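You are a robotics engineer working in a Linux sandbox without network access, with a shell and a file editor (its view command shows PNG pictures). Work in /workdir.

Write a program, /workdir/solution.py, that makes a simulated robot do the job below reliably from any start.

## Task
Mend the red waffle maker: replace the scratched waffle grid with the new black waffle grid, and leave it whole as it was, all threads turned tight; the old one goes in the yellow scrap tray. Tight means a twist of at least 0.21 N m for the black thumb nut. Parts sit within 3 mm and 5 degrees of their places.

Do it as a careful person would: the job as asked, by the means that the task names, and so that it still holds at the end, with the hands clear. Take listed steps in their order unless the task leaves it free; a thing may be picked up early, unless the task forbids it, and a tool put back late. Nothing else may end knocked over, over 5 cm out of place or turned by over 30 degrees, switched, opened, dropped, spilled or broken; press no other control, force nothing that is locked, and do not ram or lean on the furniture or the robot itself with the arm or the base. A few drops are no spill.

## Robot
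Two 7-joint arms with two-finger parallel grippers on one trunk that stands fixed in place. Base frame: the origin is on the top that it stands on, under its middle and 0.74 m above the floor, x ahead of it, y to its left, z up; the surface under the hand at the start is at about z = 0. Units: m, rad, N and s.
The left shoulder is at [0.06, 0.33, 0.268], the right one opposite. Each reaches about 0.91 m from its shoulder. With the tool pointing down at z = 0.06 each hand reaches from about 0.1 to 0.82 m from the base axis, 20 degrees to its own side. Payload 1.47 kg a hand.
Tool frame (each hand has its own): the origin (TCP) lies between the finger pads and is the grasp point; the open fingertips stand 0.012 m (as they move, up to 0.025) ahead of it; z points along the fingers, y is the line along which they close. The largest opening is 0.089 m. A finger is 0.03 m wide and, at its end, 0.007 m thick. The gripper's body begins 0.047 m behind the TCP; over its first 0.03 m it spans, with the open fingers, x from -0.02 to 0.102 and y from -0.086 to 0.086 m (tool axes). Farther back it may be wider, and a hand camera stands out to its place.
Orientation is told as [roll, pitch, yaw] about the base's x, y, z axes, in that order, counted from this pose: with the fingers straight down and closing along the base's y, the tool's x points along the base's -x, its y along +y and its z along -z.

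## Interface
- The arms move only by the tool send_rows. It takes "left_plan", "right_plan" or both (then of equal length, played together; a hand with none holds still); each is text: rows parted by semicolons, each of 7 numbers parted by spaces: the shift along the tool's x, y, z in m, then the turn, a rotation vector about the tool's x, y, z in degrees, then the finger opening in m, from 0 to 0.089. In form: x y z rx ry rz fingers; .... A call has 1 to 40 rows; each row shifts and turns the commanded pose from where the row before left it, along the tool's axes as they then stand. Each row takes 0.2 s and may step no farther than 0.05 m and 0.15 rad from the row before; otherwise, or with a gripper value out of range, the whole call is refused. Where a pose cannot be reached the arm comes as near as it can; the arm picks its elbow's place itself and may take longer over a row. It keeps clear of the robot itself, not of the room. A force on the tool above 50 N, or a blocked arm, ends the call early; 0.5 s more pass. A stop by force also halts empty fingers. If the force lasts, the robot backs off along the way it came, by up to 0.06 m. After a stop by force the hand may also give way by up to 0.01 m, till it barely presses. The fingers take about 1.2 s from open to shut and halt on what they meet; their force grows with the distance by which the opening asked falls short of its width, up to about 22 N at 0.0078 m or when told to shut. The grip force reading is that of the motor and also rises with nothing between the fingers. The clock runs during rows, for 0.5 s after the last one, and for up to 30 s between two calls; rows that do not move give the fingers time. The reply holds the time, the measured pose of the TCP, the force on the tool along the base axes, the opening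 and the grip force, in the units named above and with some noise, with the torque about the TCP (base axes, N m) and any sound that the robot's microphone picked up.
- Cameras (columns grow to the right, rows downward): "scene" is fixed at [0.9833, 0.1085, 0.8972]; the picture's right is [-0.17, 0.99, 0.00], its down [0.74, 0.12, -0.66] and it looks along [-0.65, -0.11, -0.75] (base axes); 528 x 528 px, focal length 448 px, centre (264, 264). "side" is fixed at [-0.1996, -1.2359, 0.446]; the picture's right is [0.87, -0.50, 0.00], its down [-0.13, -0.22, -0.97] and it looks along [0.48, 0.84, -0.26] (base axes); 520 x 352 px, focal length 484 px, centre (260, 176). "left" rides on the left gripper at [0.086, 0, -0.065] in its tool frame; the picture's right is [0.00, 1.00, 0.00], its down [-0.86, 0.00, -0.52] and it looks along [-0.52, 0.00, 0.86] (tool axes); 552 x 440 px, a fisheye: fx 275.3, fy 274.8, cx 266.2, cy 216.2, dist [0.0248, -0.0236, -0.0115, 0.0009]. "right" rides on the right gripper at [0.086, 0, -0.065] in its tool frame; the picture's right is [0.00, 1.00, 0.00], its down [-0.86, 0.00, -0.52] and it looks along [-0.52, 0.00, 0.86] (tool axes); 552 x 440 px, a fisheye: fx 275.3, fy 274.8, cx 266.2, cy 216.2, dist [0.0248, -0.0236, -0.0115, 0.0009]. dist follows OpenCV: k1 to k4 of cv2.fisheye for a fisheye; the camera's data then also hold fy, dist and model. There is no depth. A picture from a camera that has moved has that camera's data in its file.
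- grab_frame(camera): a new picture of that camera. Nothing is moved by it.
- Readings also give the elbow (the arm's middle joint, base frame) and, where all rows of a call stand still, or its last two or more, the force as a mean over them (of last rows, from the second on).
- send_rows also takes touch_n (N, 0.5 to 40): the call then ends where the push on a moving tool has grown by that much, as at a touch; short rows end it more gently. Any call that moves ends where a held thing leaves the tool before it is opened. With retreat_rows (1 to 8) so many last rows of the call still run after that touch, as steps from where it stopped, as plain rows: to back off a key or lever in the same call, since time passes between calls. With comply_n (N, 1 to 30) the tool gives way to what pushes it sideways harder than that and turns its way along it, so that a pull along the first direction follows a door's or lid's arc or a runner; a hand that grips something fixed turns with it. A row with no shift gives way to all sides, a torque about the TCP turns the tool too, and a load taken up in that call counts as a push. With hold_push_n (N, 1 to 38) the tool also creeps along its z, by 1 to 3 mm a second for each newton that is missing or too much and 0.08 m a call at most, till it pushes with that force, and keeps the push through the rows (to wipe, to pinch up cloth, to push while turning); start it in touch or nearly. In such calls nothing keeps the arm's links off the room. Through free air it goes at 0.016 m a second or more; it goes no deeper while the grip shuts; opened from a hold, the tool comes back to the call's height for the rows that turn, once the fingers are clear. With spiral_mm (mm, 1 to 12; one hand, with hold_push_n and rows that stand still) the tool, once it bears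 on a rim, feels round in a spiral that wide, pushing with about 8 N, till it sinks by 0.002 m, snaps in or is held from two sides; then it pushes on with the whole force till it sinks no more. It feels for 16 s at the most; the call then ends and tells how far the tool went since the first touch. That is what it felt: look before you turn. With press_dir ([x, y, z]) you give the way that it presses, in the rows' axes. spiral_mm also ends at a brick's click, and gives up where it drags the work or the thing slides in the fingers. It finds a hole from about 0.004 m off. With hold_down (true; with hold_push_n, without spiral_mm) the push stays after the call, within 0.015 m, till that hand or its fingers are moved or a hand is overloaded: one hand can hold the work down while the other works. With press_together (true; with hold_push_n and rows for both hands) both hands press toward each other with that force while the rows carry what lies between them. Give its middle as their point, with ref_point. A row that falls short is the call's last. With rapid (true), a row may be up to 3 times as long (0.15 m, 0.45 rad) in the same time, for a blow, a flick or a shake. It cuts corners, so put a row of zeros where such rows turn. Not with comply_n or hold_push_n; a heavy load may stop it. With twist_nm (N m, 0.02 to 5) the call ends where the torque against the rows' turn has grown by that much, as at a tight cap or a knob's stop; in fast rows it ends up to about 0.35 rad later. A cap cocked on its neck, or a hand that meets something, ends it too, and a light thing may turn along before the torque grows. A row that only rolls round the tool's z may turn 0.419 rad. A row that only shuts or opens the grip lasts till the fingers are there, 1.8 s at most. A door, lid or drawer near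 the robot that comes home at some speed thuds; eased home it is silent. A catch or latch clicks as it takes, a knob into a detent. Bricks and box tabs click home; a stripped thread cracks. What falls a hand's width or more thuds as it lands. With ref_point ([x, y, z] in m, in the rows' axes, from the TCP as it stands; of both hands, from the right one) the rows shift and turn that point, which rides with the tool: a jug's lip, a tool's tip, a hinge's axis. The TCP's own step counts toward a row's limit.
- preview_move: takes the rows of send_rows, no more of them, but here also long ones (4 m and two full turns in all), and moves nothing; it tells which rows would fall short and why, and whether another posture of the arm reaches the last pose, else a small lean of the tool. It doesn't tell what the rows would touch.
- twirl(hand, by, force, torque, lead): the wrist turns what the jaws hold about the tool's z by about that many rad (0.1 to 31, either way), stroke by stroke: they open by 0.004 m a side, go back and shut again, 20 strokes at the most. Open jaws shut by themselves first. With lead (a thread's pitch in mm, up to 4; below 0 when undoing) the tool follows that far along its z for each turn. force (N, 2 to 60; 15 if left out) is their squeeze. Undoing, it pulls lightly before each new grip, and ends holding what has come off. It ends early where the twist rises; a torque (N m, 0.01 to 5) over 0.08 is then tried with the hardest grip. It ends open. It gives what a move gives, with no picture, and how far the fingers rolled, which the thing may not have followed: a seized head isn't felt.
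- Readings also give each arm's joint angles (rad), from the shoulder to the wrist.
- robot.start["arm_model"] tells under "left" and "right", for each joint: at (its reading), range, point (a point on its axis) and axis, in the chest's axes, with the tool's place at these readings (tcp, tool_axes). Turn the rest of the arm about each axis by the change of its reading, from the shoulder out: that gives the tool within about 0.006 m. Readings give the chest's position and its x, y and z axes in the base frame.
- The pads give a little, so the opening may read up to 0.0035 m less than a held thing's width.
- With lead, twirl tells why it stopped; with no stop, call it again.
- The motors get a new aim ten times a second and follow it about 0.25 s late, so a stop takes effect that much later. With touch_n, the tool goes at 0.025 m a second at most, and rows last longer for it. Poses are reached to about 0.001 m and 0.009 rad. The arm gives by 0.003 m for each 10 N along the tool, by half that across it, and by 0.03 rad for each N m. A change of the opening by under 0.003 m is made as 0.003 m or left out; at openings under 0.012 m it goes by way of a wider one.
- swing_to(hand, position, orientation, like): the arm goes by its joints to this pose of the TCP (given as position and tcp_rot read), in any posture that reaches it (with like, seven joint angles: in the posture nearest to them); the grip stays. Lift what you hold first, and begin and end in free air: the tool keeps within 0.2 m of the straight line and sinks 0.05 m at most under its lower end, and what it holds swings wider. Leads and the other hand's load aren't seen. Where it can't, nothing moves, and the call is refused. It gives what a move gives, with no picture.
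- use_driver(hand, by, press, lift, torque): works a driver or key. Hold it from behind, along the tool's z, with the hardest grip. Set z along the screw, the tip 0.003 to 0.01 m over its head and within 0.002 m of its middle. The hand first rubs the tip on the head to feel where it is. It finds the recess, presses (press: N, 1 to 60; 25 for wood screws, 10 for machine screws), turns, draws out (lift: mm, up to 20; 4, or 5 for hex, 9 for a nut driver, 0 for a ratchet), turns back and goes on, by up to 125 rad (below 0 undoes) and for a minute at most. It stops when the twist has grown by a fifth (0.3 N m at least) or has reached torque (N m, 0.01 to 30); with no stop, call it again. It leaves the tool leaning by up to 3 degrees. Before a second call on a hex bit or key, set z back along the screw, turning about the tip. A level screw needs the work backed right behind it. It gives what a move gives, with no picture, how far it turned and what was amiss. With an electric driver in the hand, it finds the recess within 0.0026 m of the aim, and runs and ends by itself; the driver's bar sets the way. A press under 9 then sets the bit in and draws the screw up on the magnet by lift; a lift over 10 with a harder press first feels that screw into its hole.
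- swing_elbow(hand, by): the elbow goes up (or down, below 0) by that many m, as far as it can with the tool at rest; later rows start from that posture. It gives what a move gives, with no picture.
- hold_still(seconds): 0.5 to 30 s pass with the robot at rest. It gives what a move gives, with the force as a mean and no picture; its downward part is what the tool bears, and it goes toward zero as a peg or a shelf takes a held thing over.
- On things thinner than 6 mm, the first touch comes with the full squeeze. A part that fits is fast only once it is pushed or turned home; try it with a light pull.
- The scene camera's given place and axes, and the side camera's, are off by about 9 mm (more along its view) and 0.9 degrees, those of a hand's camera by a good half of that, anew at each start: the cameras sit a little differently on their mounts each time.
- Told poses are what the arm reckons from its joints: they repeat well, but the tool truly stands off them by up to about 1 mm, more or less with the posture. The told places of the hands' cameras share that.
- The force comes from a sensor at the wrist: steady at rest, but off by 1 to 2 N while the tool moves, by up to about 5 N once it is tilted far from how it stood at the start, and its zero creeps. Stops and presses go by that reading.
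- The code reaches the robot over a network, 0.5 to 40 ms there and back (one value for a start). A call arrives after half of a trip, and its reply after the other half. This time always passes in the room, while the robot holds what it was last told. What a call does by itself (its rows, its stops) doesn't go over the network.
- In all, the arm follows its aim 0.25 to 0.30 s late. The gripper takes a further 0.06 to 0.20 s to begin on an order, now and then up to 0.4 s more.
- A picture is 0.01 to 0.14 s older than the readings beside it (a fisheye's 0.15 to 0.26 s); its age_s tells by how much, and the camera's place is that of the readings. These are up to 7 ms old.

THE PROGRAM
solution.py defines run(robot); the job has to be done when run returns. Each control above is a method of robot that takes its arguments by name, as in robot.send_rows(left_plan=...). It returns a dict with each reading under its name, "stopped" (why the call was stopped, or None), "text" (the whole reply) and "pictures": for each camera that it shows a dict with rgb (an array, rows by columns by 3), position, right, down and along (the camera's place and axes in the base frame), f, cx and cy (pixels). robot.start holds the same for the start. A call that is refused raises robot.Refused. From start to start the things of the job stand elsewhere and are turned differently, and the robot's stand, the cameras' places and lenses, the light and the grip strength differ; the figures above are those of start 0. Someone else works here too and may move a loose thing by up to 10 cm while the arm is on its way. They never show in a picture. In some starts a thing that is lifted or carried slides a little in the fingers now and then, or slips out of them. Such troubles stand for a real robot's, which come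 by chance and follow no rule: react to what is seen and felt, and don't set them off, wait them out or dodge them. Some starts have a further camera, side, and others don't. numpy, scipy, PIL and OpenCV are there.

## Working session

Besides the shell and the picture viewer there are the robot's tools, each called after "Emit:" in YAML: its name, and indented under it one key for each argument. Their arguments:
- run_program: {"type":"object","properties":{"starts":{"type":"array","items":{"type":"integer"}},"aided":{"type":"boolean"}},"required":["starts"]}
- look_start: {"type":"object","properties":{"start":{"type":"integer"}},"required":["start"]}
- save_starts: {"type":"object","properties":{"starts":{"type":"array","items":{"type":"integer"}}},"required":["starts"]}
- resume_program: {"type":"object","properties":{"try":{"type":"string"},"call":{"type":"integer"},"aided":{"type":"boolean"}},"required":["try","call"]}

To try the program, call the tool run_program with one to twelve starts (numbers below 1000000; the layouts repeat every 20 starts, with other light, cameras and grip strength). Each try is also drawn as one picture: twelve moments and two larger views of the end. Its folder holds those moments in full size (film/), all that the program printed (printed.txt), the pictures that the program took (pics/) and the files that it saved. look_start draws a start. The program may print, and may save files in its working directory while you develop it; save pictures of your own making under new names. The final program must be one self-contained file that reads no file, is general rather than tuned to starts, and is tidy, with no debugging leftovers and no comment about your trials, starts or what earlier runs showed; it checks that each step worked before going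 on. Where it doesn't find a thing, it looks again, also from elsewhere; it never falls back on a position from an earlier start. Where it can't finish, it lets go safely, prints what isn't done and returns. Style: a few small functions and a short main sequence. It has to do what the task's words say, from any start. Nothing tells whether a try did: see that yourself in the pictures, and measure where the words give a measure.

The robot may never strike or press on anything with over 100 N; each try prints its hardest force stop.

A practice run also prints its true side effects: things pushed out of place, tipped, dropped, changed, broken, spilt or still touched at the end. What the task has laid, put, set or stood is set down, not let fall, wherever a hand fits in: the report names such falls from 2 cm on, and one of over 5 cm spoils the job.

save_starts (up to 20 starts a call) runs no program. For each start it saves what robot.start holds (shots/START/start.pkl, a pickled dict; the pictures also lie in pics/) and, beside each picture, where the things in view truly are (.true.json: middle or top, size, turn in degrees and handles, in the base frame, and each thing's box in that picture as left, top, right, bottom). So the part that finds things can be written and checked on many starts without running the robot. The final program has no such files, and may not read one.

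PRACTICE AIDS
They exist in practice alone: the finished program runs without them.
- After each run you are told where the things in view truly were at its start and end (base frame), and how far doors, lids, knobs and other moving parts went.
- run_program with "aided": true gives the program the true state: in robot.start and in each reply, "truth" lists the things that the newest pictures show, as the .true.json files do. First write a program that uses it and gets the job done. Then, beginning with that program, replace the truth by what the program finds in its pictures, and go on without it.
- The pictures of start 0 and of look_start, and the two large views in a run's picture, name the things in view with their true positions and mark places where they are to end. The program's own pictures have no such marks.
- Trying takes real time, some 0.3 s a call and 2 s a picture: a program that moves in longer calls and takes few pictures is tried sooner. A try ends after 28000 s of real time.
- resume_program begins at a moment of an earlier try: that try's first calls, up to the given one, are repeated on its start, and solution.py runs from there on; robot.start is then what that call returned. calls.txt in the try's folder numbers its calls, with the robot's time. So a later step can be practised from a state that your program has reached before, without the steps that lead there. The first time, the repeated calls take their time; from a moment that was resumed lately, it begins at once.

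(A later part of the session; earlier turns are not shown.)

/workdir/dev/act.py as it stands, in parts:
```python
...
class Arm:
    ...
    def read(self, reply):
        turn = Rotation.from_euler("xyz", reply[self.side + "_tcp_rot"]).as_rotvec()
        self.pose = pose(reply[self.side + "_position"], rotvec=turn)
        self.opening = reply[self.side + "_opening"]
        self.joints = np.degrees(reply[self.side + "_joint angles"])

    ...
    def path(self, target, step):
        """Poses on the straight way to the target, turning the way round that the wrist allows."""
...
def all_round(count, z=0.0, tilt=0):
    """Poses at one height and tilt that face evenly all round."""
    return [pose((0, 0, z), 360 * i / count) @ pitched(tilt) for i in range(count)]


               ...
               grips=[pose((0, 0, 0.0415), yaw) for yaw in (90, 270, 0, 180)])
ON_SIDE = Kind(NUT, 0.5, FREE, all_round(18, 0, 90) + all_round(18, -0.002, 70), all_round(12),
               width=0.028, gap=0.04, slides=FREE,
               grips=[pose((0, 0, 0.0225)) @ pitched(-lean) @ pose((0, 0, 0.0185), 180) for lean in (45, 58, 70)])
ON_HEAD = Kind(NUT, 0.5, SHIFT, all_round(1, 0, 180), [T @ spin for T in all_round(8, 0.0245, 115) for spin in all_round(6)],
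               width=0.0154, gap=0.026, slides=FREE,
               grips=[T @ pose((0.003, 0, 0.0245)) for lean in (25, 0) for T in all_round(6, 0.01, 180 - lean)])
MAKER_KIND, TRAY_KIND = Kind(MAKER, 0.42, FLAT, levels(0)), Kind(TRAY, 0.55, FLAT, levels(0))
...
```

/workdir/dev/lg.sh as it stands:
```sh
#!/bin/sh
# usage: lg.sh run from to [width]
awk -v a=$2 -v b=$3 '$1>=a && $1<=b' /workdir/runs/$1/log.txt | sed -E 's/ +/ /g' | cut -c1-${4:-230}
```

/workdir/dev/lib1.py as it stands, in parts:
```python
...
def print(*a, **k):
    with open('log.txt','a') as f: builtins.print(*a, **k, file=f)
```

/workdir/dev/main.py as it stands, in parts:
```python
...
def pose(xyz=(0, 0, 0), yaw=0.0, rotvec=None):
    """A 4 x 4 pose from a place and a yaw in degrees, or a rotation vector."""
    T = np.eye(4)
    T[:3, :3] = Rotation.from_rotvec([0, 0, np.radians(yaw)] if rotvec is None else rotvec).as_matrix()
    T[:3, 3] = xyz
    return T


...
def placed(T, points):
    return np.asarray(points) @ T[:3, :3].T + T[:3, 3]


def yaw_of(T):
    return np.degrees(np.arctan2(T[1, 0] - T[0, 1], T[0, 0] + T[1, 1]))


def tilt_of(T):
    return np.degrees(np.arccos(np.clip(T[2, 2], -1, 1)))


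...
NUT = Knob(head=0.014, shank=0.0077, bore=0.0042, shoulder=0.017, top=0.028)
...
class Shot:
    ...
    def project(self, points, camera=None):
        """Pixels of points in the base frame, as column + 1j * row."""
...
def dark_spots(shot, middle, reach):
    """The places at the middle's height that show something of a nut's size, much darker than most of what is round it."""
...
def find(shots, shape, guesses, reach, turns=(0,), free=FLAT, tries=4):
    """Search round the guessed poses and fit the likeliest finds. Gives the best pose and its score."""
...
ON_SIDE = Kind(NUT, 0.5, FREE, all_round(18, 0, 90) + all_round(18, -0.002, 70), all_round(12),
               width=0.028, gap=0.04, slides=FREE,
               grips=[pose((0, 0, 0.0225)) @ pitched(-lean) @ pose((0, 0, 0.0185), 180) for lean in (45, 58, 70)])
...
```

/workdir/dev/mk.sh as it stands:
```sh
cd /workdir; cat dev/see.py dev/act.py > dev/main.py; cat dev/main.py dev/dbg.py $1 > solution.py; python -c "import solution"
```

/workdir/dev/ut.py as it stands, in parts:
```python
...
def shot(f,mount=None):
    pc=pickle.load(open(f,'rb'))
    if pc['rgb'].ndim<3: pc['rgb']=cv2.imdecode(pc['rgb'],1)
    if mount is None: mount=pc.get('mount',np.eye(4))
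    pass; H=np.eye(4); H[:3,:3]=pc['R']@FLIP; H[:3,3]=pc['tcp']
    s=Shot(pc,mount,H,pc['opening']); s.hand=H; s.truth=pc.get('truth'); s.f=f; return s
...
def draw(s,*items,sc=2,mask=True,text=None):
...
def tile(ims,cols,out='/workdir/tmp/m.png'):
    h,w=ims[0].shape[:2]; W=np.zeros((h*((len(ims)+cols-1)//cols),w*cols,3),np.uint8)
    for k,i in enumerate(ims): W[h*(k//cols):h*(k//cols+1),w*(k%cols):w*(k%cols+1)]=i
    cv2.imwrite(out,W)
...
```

Emit:
resume_program:
  try: "017_start5"
  call: 116
  aided: true

```text
start 5: the program ran to its end; ended at 1166 s after 565 calls; force stops 0; side effects: none; picture: runs/019_start5/film.png
truly, at the start (base frame, m): black waffle grid middle [0.334, 0.229, 0.009], turned -111.0 degrees; batter drip ring middle [0.365, -0.1, 0.077], turned -90.0 degrees; black thumb nut middle [0.365, 0.01, 0.085], turned -90.0 degrees; black thumb nut middle [0.365, -0.21, 0.085], turned -90.0 degrees; scratched waffle grid middle [0.365, -0.1, 0.071], turned -90.0 degrees; scrap top [0.345, -0.457, 0.004], turned -69.0 degrees; red waffle maker lid middle [0.52, -0.1, 0.206], turned to 112.0 degrees (shut 0.0, open 112.0); waffle maker leaflet middle [0.615, -0.444, 0.133], turned -91.0 degrees; red waffle maker middle [0.37, -0.1, 0.055], turned -90.0 degrees; yellow scrap tray middle [0.345, -0.457, 0.015], turned -69.0 degrees
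truly, at the end (base frame, m): black waffle grid middle [0.334, 0.229, 0.009], turned -111.0 degrees; batter drip ring middle [0.365, -0.1, 0.077], turned -90.0 degrees; black thumb nut middle [0.364, 0.052, 0.014], turned -79.0 degrees; black thumb nut middle [0.365, -0.21, 0.085], turned -90.0 degrees; scratched waffle grid middle [0.365, -0.1, 0.071], turned -90.0 degrees; scrap top [0.345, -0.457, 0.004], turned -69.0 degrees; chocolate chip pan middle [0.295, 0.623, 0.03], turned -90.0 degrees; strawberry pan middle [0.295, 0.531, 0.03], turned -90.0 degrees; blueberry pan middle [0.295, 0.715, 0.03], turned -90.0 degrees; topping lid middle [0.44, 0.623, 0.013], turned -90.0 degrees; topping lid middle [0.44, 0.531, 0.013], turned -90.0 degrees; yellow scrap tray middle [0.345, -0.457, 0.015], turned -69.0 degrees; topping lid middle [0.44, 0.715, 0.013], turned -90.0 degrees; waffle maker leaflet middle [0.615, -0.444, 0.133], turned -91.0 degrees; topping cooler leaflet middle [0.634, 0.84, 0.133], turned -90.0 degrees
truly, parts that move: red waffle maker lid turns from 0 (shut) to 112 (open) degrees: 112 at the start, 112 to 112 on the way, 112 at the end
0 [] 20
  ok 164
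1 [([0.364, 0.052, 0.014], -79.0, 90)] 184
FAIL   try: r = f(self, *a, **k)
             ~^^^^^^^^^^^^^^^
  File "solution.py", line 831, in make_ready
    self.search(part)
    ~~~~~~~~~~~^^^^^^
  File "solution.py", line 952, in g
    try: r = f(self, *a, **k)
             ~^^^^^^^^^^^^^^^
  File "solution.py", line 684, in search
    raise Setback(f"the {part.name} is not to be seen")
<run_path>.Setback: the left thumb nut is not to be seen
```

```bash
cd /workdir && grep -E "SETBACK|find NUT|choose_grip ->|lower ->|free_spot ->|TRUE black th" runs/019_start5/log.txt | sed -E 's/ +/ /g' | cut -c1-130 | uniq -f2 | sed -n 1,75p
```

```text
 0 0.0 choose_grip -> (left 0 <0.0000 0.0000 0.0000 y-30.0 t0.0>)
 6 345.8 TRUE black thumb nut [0.28, 0.01, 0.071] 133.0 0
 9 349.6 find NUT (p001 p002) (<0.2793 0.0105 0.0583 y0.0 t0.0> 0.8195) 0.1s
 15 357.8 TRUE black thumb nut [0.28, 0.011, 0.083] 133.0 0
 15 357.8 find NUT (p003) (<0.2787 0.0112 0.0698 y0.0 t0.0> 0.7466) 0.1s
 27 372.7 find NUT (p005) (<0.2156 0.0220 0.0000 y0.1 t0.0> 0.5721) 0.0s
 27 372.7 find NUT (p005) (<0.2001 0.0422 0.0072 y-56.6 t70.0> 0.4110) 0.2s
 27 372.7 find NUT (p005) (<0.2090 0.0260 0.0280 y-179.9 t180.0> 0.7874) 0.0s
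 27 372.7 find NUT (p005) (<0.2966 0.1183 0.0000 y0.1 t0.0> 0.3061) 0.0s
 27 372.7 find NUT (p005) (<0.3077 0.1138 0.0072 y157.0 t70.0> 0.3902) 0.2s
 27 372.7 find NUT (p005) (<0.2932 0.1230 0.0280 y180.0 t180.0> 0.2570) 0.0s
 27 372.7 find NUT (p005) (<0.2316 0.0120 0.0570 y0.1 t0.0> 0.4417) 0.0s
 27 372.7 find NUT (p005) (<0.2151 0.0267 0.0642 y-40.3 t70.0> 0.3333) 0.2s
 27 372.7 find NUT (p005) (<0.2305 0.0128 0.0850 y180.0 t180.0> 0.4202) 0.0s
 27 372.7 find NUT (p005) (<0.2382 0.0080 0.0750 y0.1 t0.0> 0.4019) 0.0s
 27 372.7 find NUT (p005) (<0.2214 0.0233 0.0822 y-40.8 t70.0> 0.3279) 0.2s
 27 372.7 find NUT (p005) (<0.2374 0.0086 0.1030 y180.0 t180.0> 0.3398) 0.0s
 34 383.1 find NUT (p006 p007) (<0.2094 0.0258 0.0291 y-179.9 t180.0> 0.7738) 0.1s
 43 396.6 free_spot -> <0.5496 0.1707 0.0000 y0.1 t0.0>
 43 396.6 choose_grip -> (left 2 <0.0000 0.0000 0.0245 y60.0 t115.0>)
 53 411.7 find NUT (p010 p011) (<0.2092 0.0259 0.0290 y-179.9 t180.0> 0.7898) 0.1s
 59 420.5 TRUE black thumb nut [0.209, 0.026, 0.026] 46.0 180
 59 420.5 find NUT (p012) (<0.2092 0.0264 0.0426 y87.9 t176.9> 0.7793) 0.1s
 65 438.1 lower -> -0.0031
 71 448.8 find NUT (p013) (<0.5553 0.1720 0.0000 y0.1 t0.0> 0.2429) 0.0s
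 71 448.8 find NUT (p013) (<0.5409 0.1764 0.0140 y-6.7 t90.0> 0.6723) 0.2s
 71 448.8 find NUT (p013) (<0.5616 0.1769 0.0280 y0.0 t180.0> 0.2854) 0.0s
 71 448.8 find NUT (p013) (<0.5055 0.1613 0.0570 y0.1 t0.0> 0.3371) 0.0s
 71 448.8 find NUT (p013) (<0.5305 0.1601 0.0642 y179.8 t70.0> 0.4278) 0.2s
 71 448.8 find NUT (p013) (<0.5132 0.1610 0.0850 y0.4 t180.0> 0.3459) 0.0s
 71 448.8 find NUT (p013) (<0.4907 0.1567 0.0750 y0.1 t0.0> 0.2886) 0.0s
 71 448.8 find NUT (p013) (<0.5119 0.1730 0.0822 y-133.7 t70.0> 0.4137) 0.3s
 71 448.8 find NUT (p013) (<0.4977 0.1557 0.1030 y0.1 t180.0> 0.3325) 0.0s
 75 455.4 TRUE black thumb nut [0.555, 0.174, 0.014] -97.0 90
 78 459.2 find NUT (p014 p015) (<0.5409 0.1760 0.0142 y-13.0 t89.4> 0.6840) 0.1s
 85 469.6 free_spot -> <0.5294 0.3107 0.0000 y0.1 t0.0>
 85 469.6 choose_grip -> (left 2 <0.0000 0.0000 0.0000 y0.0 t0.0>)
 90 479.4 TRUE black thumb nut [0.555, 0.174, 0.014] -97.0 90
 93 483.1 find NUT (p018 p019) (<0.5411 0.1759 0.0148 y-18.9 t89.3> 0.7629) 0.2s
 99 492.1 TRUE black thumb nut [0.556, 0.173, 0.026] -97.0 90
 99 492.1 find NUT (p020) (<0.5424 0.1752 0.0277 y-13.0 t90.5> 0.7335) 0.1s
 105 511.2 lower -> -0.0011
 107 513.8 SETBACK stopped in row 2 (left hand): the arm was blocked; the commanded pose is now the measured one
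 120 534.2 find NUT (p022) (<0.5291 0.3104 0.0000 y-0.0 t0.0> 0.8035) 0.0s
 120 534.2 find NUT (p022) (<0.5499 0.3248 0.0072 y-142.5 t70.0> 0.5225) 0.3s
 120 534.2 find NUT (p022) (<0.5373 0.3132 0.0280 y-179.9 t180.0> 0.3076) 0.0s
 120 534.2 find NUT (p022) (<0.3692 0.3233 0.0000 y0.1 t0.0> 0.3073) 0.0s
 120 534.2 find NUT (p022) (<0.3859 0.3213 0.0140 y159.9 t90.0> 0.4160) 0.3s
 120 534.2 find NUT (p022) (<0.3691 0.3228 0.0280 y0.0 t180.0> 0.2624) 0.0s
 120 534.2 find NUT (p022) (<0.4872 0.2961 0.0570 y0.3 t0.0> 0.3458) 0.0s
 120 534.2 find NUT (p022) (<0.5074 0.2828 0.0642 y140.7 t70.0> 0.3679) 0.3s
 120 534.2 find NUT (p022) (<0.4931 0.2960 0.0850 y-0.0 t180.0> 0.2457) 0.0s
 120 534.2 find NUT (p022) (<0.3645 0.3073 0.0570 y0.1 t0.0> 0.0952) 0.0s
 120 534.2 find NUT (p022) (<0.3509 0.3088 0.0710 y-19.1 t90.0> 0.4188) 0.3s
 120 534.2 find NUT (p022) (<0.3626 0.3107 0.0850 y-90.0 t180.0> 0.1329) 0.0s
 120 534.2 find NUT (p022) (<0.7442 0.2444 0.0750 y0.1 t0.0> 0.0836) 0.0s
 120 534.2 find NUT (p022) (<0.7560 0.2585 0.0890 y-91.3 t90.0> 0.3008) 0.3s
 120 534.2 find NUT (p022) (<0.7588 0.2382 0.1030 y0.0 t180.0> 0.1312) 0.0s
 120 534.2 find NUT (p022) (<0.4760 0.2878 0.0750 y0.1 t0.0> 0.2280) 0.0s
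 120 534.2 find NUT (p022) (<0.4917 0.2976 0.0822 y-159.1 t70.0> 0.3895) 0.3s
 120 534.2 find NUT (p022) (<0.4794 0.2910 0.1030 y179.9 t180.0> 0.2468) 0.0s
 124 541.6 TRUE black thumb nut [0.529, 0.31, 0.014] -160.0 0
 127 545.4 find NUT (p023 p024) (<0.5289 0.3098 0.0013 y-0.0 t0.0> 0.8805) 0.1s
 127 545.4 choose_grip -> (left 1 <0.0000 0.0000 0.0000 y-60.0 t0.0>)
 139 568.7 TRUE black thumb nut [0.529, 0.31, 0.014] -160.0 0
 142 572.4 find NUT (p026 p027) (<0.5287 0.3099 0.0012 y-0.0 t0.0> 0.8465) 0.1s
 148 581.0 TRUE black thumb nut [0.529, 0.31, 0.026] -160.0 0
 148 581.0 find NUT (p028) (<0.5290 0.3096 0.0126 y-0.0 t0.0> 0.6074) 0.1s
 154 597.9 TRUE black thumb nut [0.279, 0.011, 0.108] 140.0 0
 154 597.9 find NUT (p029) (<0.2794 0.0103 0.0953 y-59.9 t0.3> 0.6833) 0.1s
 156 602.6 lower -> 0.0012
 161 609.6 TRUE black thumb nut [0.28, 0.011, 0.071] 139.0 0
 164 613.4 find NUT (p030 p031) (<0.2795 0.0110 0.0580 y0.1 t0.0> 0.8147) 0.1s
 164 613.4 choose_grip -> (left 0 <0.0000 0.0000 0.0000 y30.0 t0.0>)
 170 623.5 TRUE black thumb nut [0.28, 0.011, 0.071] 139.0 0
```

```bash
cd /workdir && ls runs/019_start5/*search* | head -14; cat > tmp/v.py <<'E'
import sys; sys.path.insert(0,'dev')
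from ut import *
fs=sorted(glob.glob('runs/019_start5/p*search*'))[3:9]
tile([draw(shot(f),sc=1) for f in fs],3)
E
python tmp/v.py
```

```text
runs/019_start5/p005_left_search.pkl
runs/019_start5/p013_left_search.pkl
runs/019_start5/p022_left_search.pkl
runs/019_start5/p036_left_search.pkl
runs/019_start5/p039_left_search.pkl
runs/019_start5/p040_left_search.pkl
runs/019_start5/p041_left_search.pkl
runs/019_start5/p042_left_search.pkl
runs/019_start5/p043_right_search.pkl
runs/019_start5/p044_left_search.pkl
runs/019_start5/p045_right_search.pkl
runs/019_start5/p047_right_search.pkl
runs/019_start5/p048_right_search.pkl
runs/019_start5/p051_left_search.pkl
```

View /workdir/tmp/m.png

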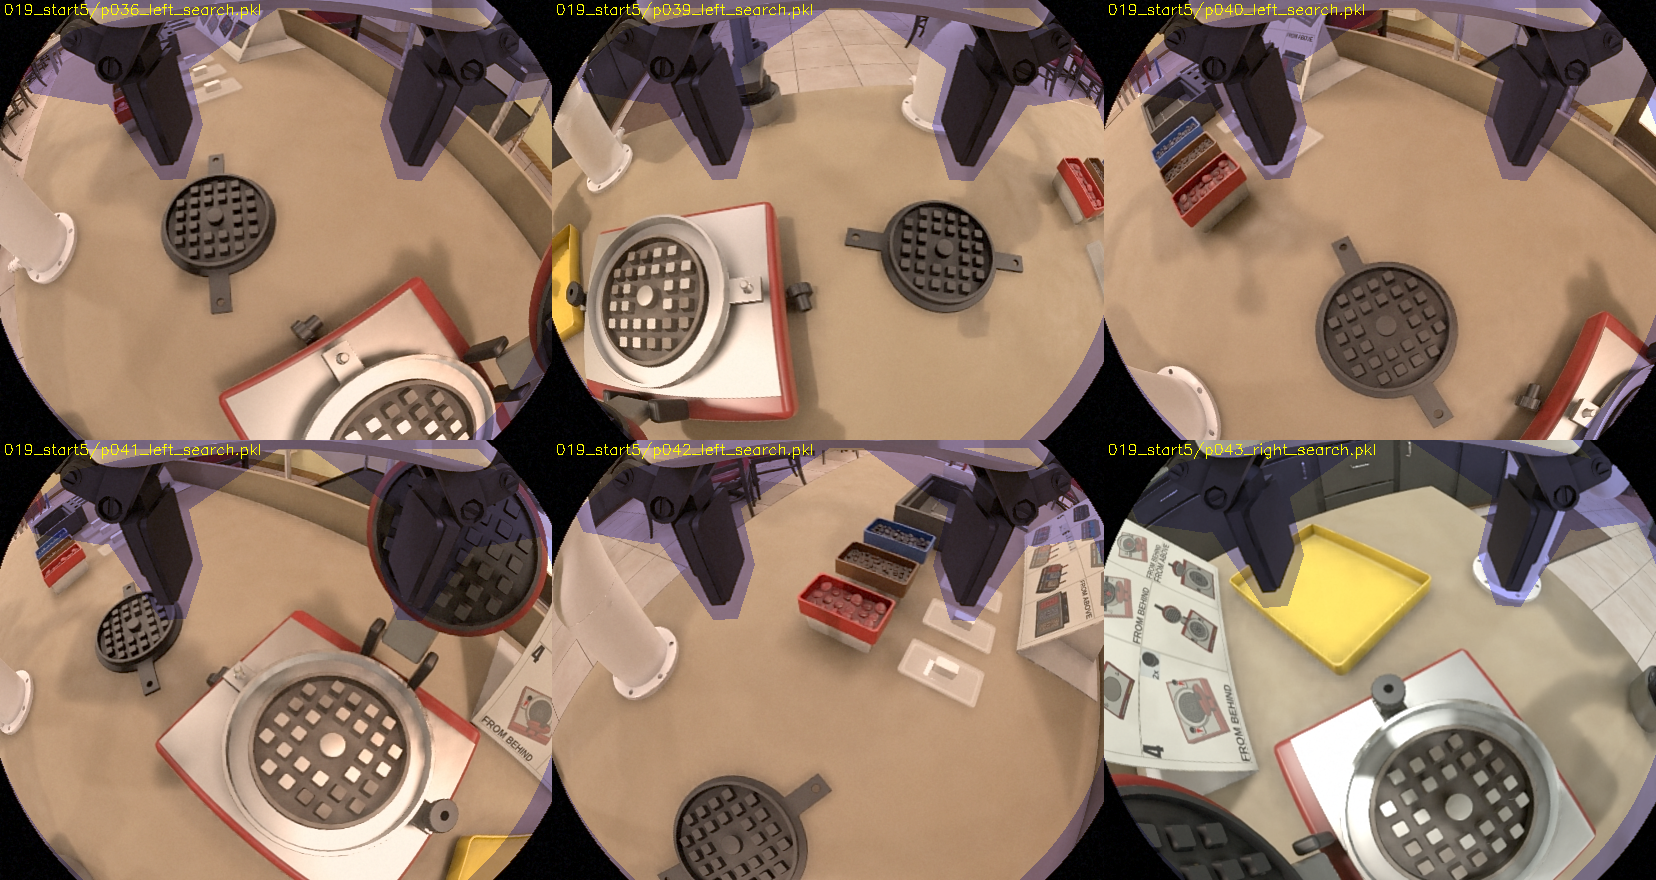

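```bash
cd /workdir && dev/lg.sh 019_start5 104 108 260 | grep -E "send_rows"; dev/lg.sh 019_start5 188 215 130 | grep -E "SETBACK|find NUT.* 0\.(4[5-9]|[5-9])[0-9]*\)|\(p... p|PIC"; grep SETBACK runs/019_start5/log.txt | cut -c1-100; cat > tmp/v.py <<'E'
import sys; sys.path.insert(0,'dev')
from ut import *
import main as M
ims=[]
for i in (36,37,38,39,40):
    s=shot(glob.glob('runs/019_start5/p%03d*'%i)[0])
    print(i,dark_spots(s,(.364,.052,.014),.1)*1000)
    T,sc=find([s],NUT,[pose((.364,.052,.014))@U@inv(M.NUT_MIDDLE) for U in M.ON_SIDE.lies],.008,tries=24); print(T[:3,3]*1000,yaw_of(T),tilt_of(T),sc)
    p=s.project(placed(T,(0,0,.014)))
    im=np.pad(draw(s,(NUT,T),sc=4)[::-1,::-1],((150,150),(150,150),(0,0))); x,y=int(p.real*4),int(p.imag*4)
    ims.append(im[y:y+300,x:x+300])
tile(ims,5)
E
python tmp/v.py
```

```text
 104 502.9 . send_rows left [0.5125, 0.3099, 0.1394] [ 0.7 69.9 -179.1] F [-1.1, -1.6, -1.4] op 0.0276 q [ 0.2 0.48 -0.1 2.85 0.09 -1.4 0.07] 
 105 511.2 . send_rows left [0.5114, 0.3101, 0.0286] [ 0.6 69.8 -179.2] F [-0.9, -1.7, -1.2] op 0.0276 q [ 0.31 1.01 -0.19 2.61 0.14 -1.65 0.24] {'touch_n': 3} >> ['the left wrist leant on something, up to 17 N', 'stopped in row 39 (left hand): the arm was blo
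 106 512.9 . send_rows left [0.5114, 0.3099, 0.0286] [ 0.6 69.8 -179.1] F [-1.0, -1.9, -1.1] op 0.0396 q [ 0.31 1.01 -0.19 2.61 0.14 -1.65 0.24] 
 107 513.8 . send_rows left [0.5103, 0.3074, 0.0298] [ 1.1 69.9 -179. ] F [-0.8, -1.9, -1.3] op 0.0396 q [ 0.36 1.01 -0.23 2.61 0.15 -1.65 0.29] >> ['the left wrist leant on something, up to 54 N', 'stopped in row 2 (left hand): the arm was blocked; the comman
 108 515.3 . send_rows left [0.5095, 0.3075, 0.1697] [ 1.3 69.9 -178.9] F [-1.0, -1.9, -1.2] op 0.0396 q [ 0.43 0.33 -0.34 2.9 0.07 -1.28 0.13] 
 189 650.3 PIC 35 inspect <0.3653 -0.0996 0.2098 y20.1 t0.3>
 193 654.1 PIC 36 search <0.3653 0.0958 0.2393 y59.8 t0.0>
 193 654.1 find NUT (p036) (<0.3521 -0.0332 0.0140 y102.3 t90.0> 0.4745) 0.2s
 193 654.1 find NUT (p036) (<0.3499 0.0622 0.0710 y-89.9 t90.0> 0.5218) 0.2s
 193 654.1 find NUT (p036) (<0.3496 0.0612 0.0890 y-89.0 t90.0> 0.5123) 0.2s
 197 660.3 PIC 37 closelook <0.3496 0.0478 0.1595 y139.7 t0.2>
 200 664.1 PIC 38 closelook <0.3495 0.0479 0.1596 y60.1 t0.3>
 200 664.1 find NUT (p037 p038) (<0.3502 0.0517 0.0775 y-84.4 t100.7> 0.4140) 0.1s
 204 669.8 PIC 39 search <0.3649 0.0955 0.2403 y169.9 t0.2>
 204 669.8 find NUT (p039) (<0.3772 0.0552 0.0140 y-168.9 t90.0> 0.4583) 0.2s
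 208 677.6 PIC 40 search <0.3654 0.2456 0.2410 y40.0 t0.2>
 208 677.6 find NUT (p040) (<0.3110 0.1254 0.0140 y159.3 t90.0> 0.4564) 0.2s
 208 677.6 find NUT (p040) (<0.3423 0.2913 0.0890 y-20.9 t90.0> 0.4587) 0.2s
 212 683.0 PIC 41 search <0.3642 -0.0541 0.2396 y40.0 t0.2>
 107  513.8     SETBACK stopped in row 2 (left hand): the arm was blocked; the commanded pose is now
 234  711.8     SETBACK the left thumb nut is not to be seen
 288  785.3     SETBACK the left thumb nut is not to be seen
 343  860.7     SETBACK the left thumb nut is not to be seen
 397  935.3     SETBACK the left thumb nut is not to be seen
 451 1009.2     SETBACK the left thumb nut is not to be seen
 507 1086.8     SETBACK the left thumb nut is not to be seen
 562 1163.7     SETBACK the left thumb nut is not to be seen
36 [[343. -14.  14.]
 [400. -11.  14.]
 [295. 121.  14.]]
[355.14  65.23  14.  ] -87.50125923530466 89.99999999999999 0.5822458036927944
37 [[367. -47.  14.]
 [358.  55.  14.]
 [298. 118.  14.]
 [325. 151.  14.]
 [352. 151.  14.]]
[377.63  56.14  14.  ] -167.55148292571263 89.99999999999999 0.4776968120787233
38 [[358.  58.  14.]
 [334. 151.  14.]]
[377.84  55.93  14.  ] -169.74910220687394 89.99999999999999 0.3358629991185509
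39 [[367.  43.  14.]
 [298. 124.  14.]]
[377.2  55.6  14. ] -167.71968702210762 89.99999999999999 0.4546800404887674
40 [[412. -47.  14.]
 [298. 133.  14.]]
[359.22  42.9    7.21] 83.01723894425756 70.0 0.4226846569879553
```

View /workdir/tmp/m.png

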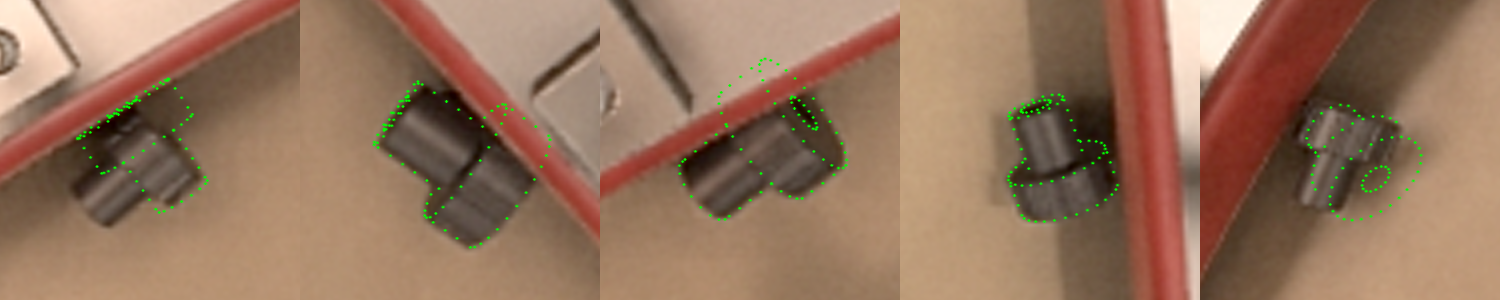

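```bash
cd /workdir && python - <<'E'
s=open('dev/act.py').read()
s=s.replace("all_round(18, -0.002, 70), all_round(12),","all_round(18, -0.002, 70), all_round(12, 0.001, 10),").replace("for lean in (45, 58, 70)]","for lean in (45, 60)]")
s=s.replace("for lean in (25, 0) for T","for lean in (25, 15) for T")
open('dev/act.py','w').write(s)
E
sh dev/mk.sh
```

```text
(no output)
```

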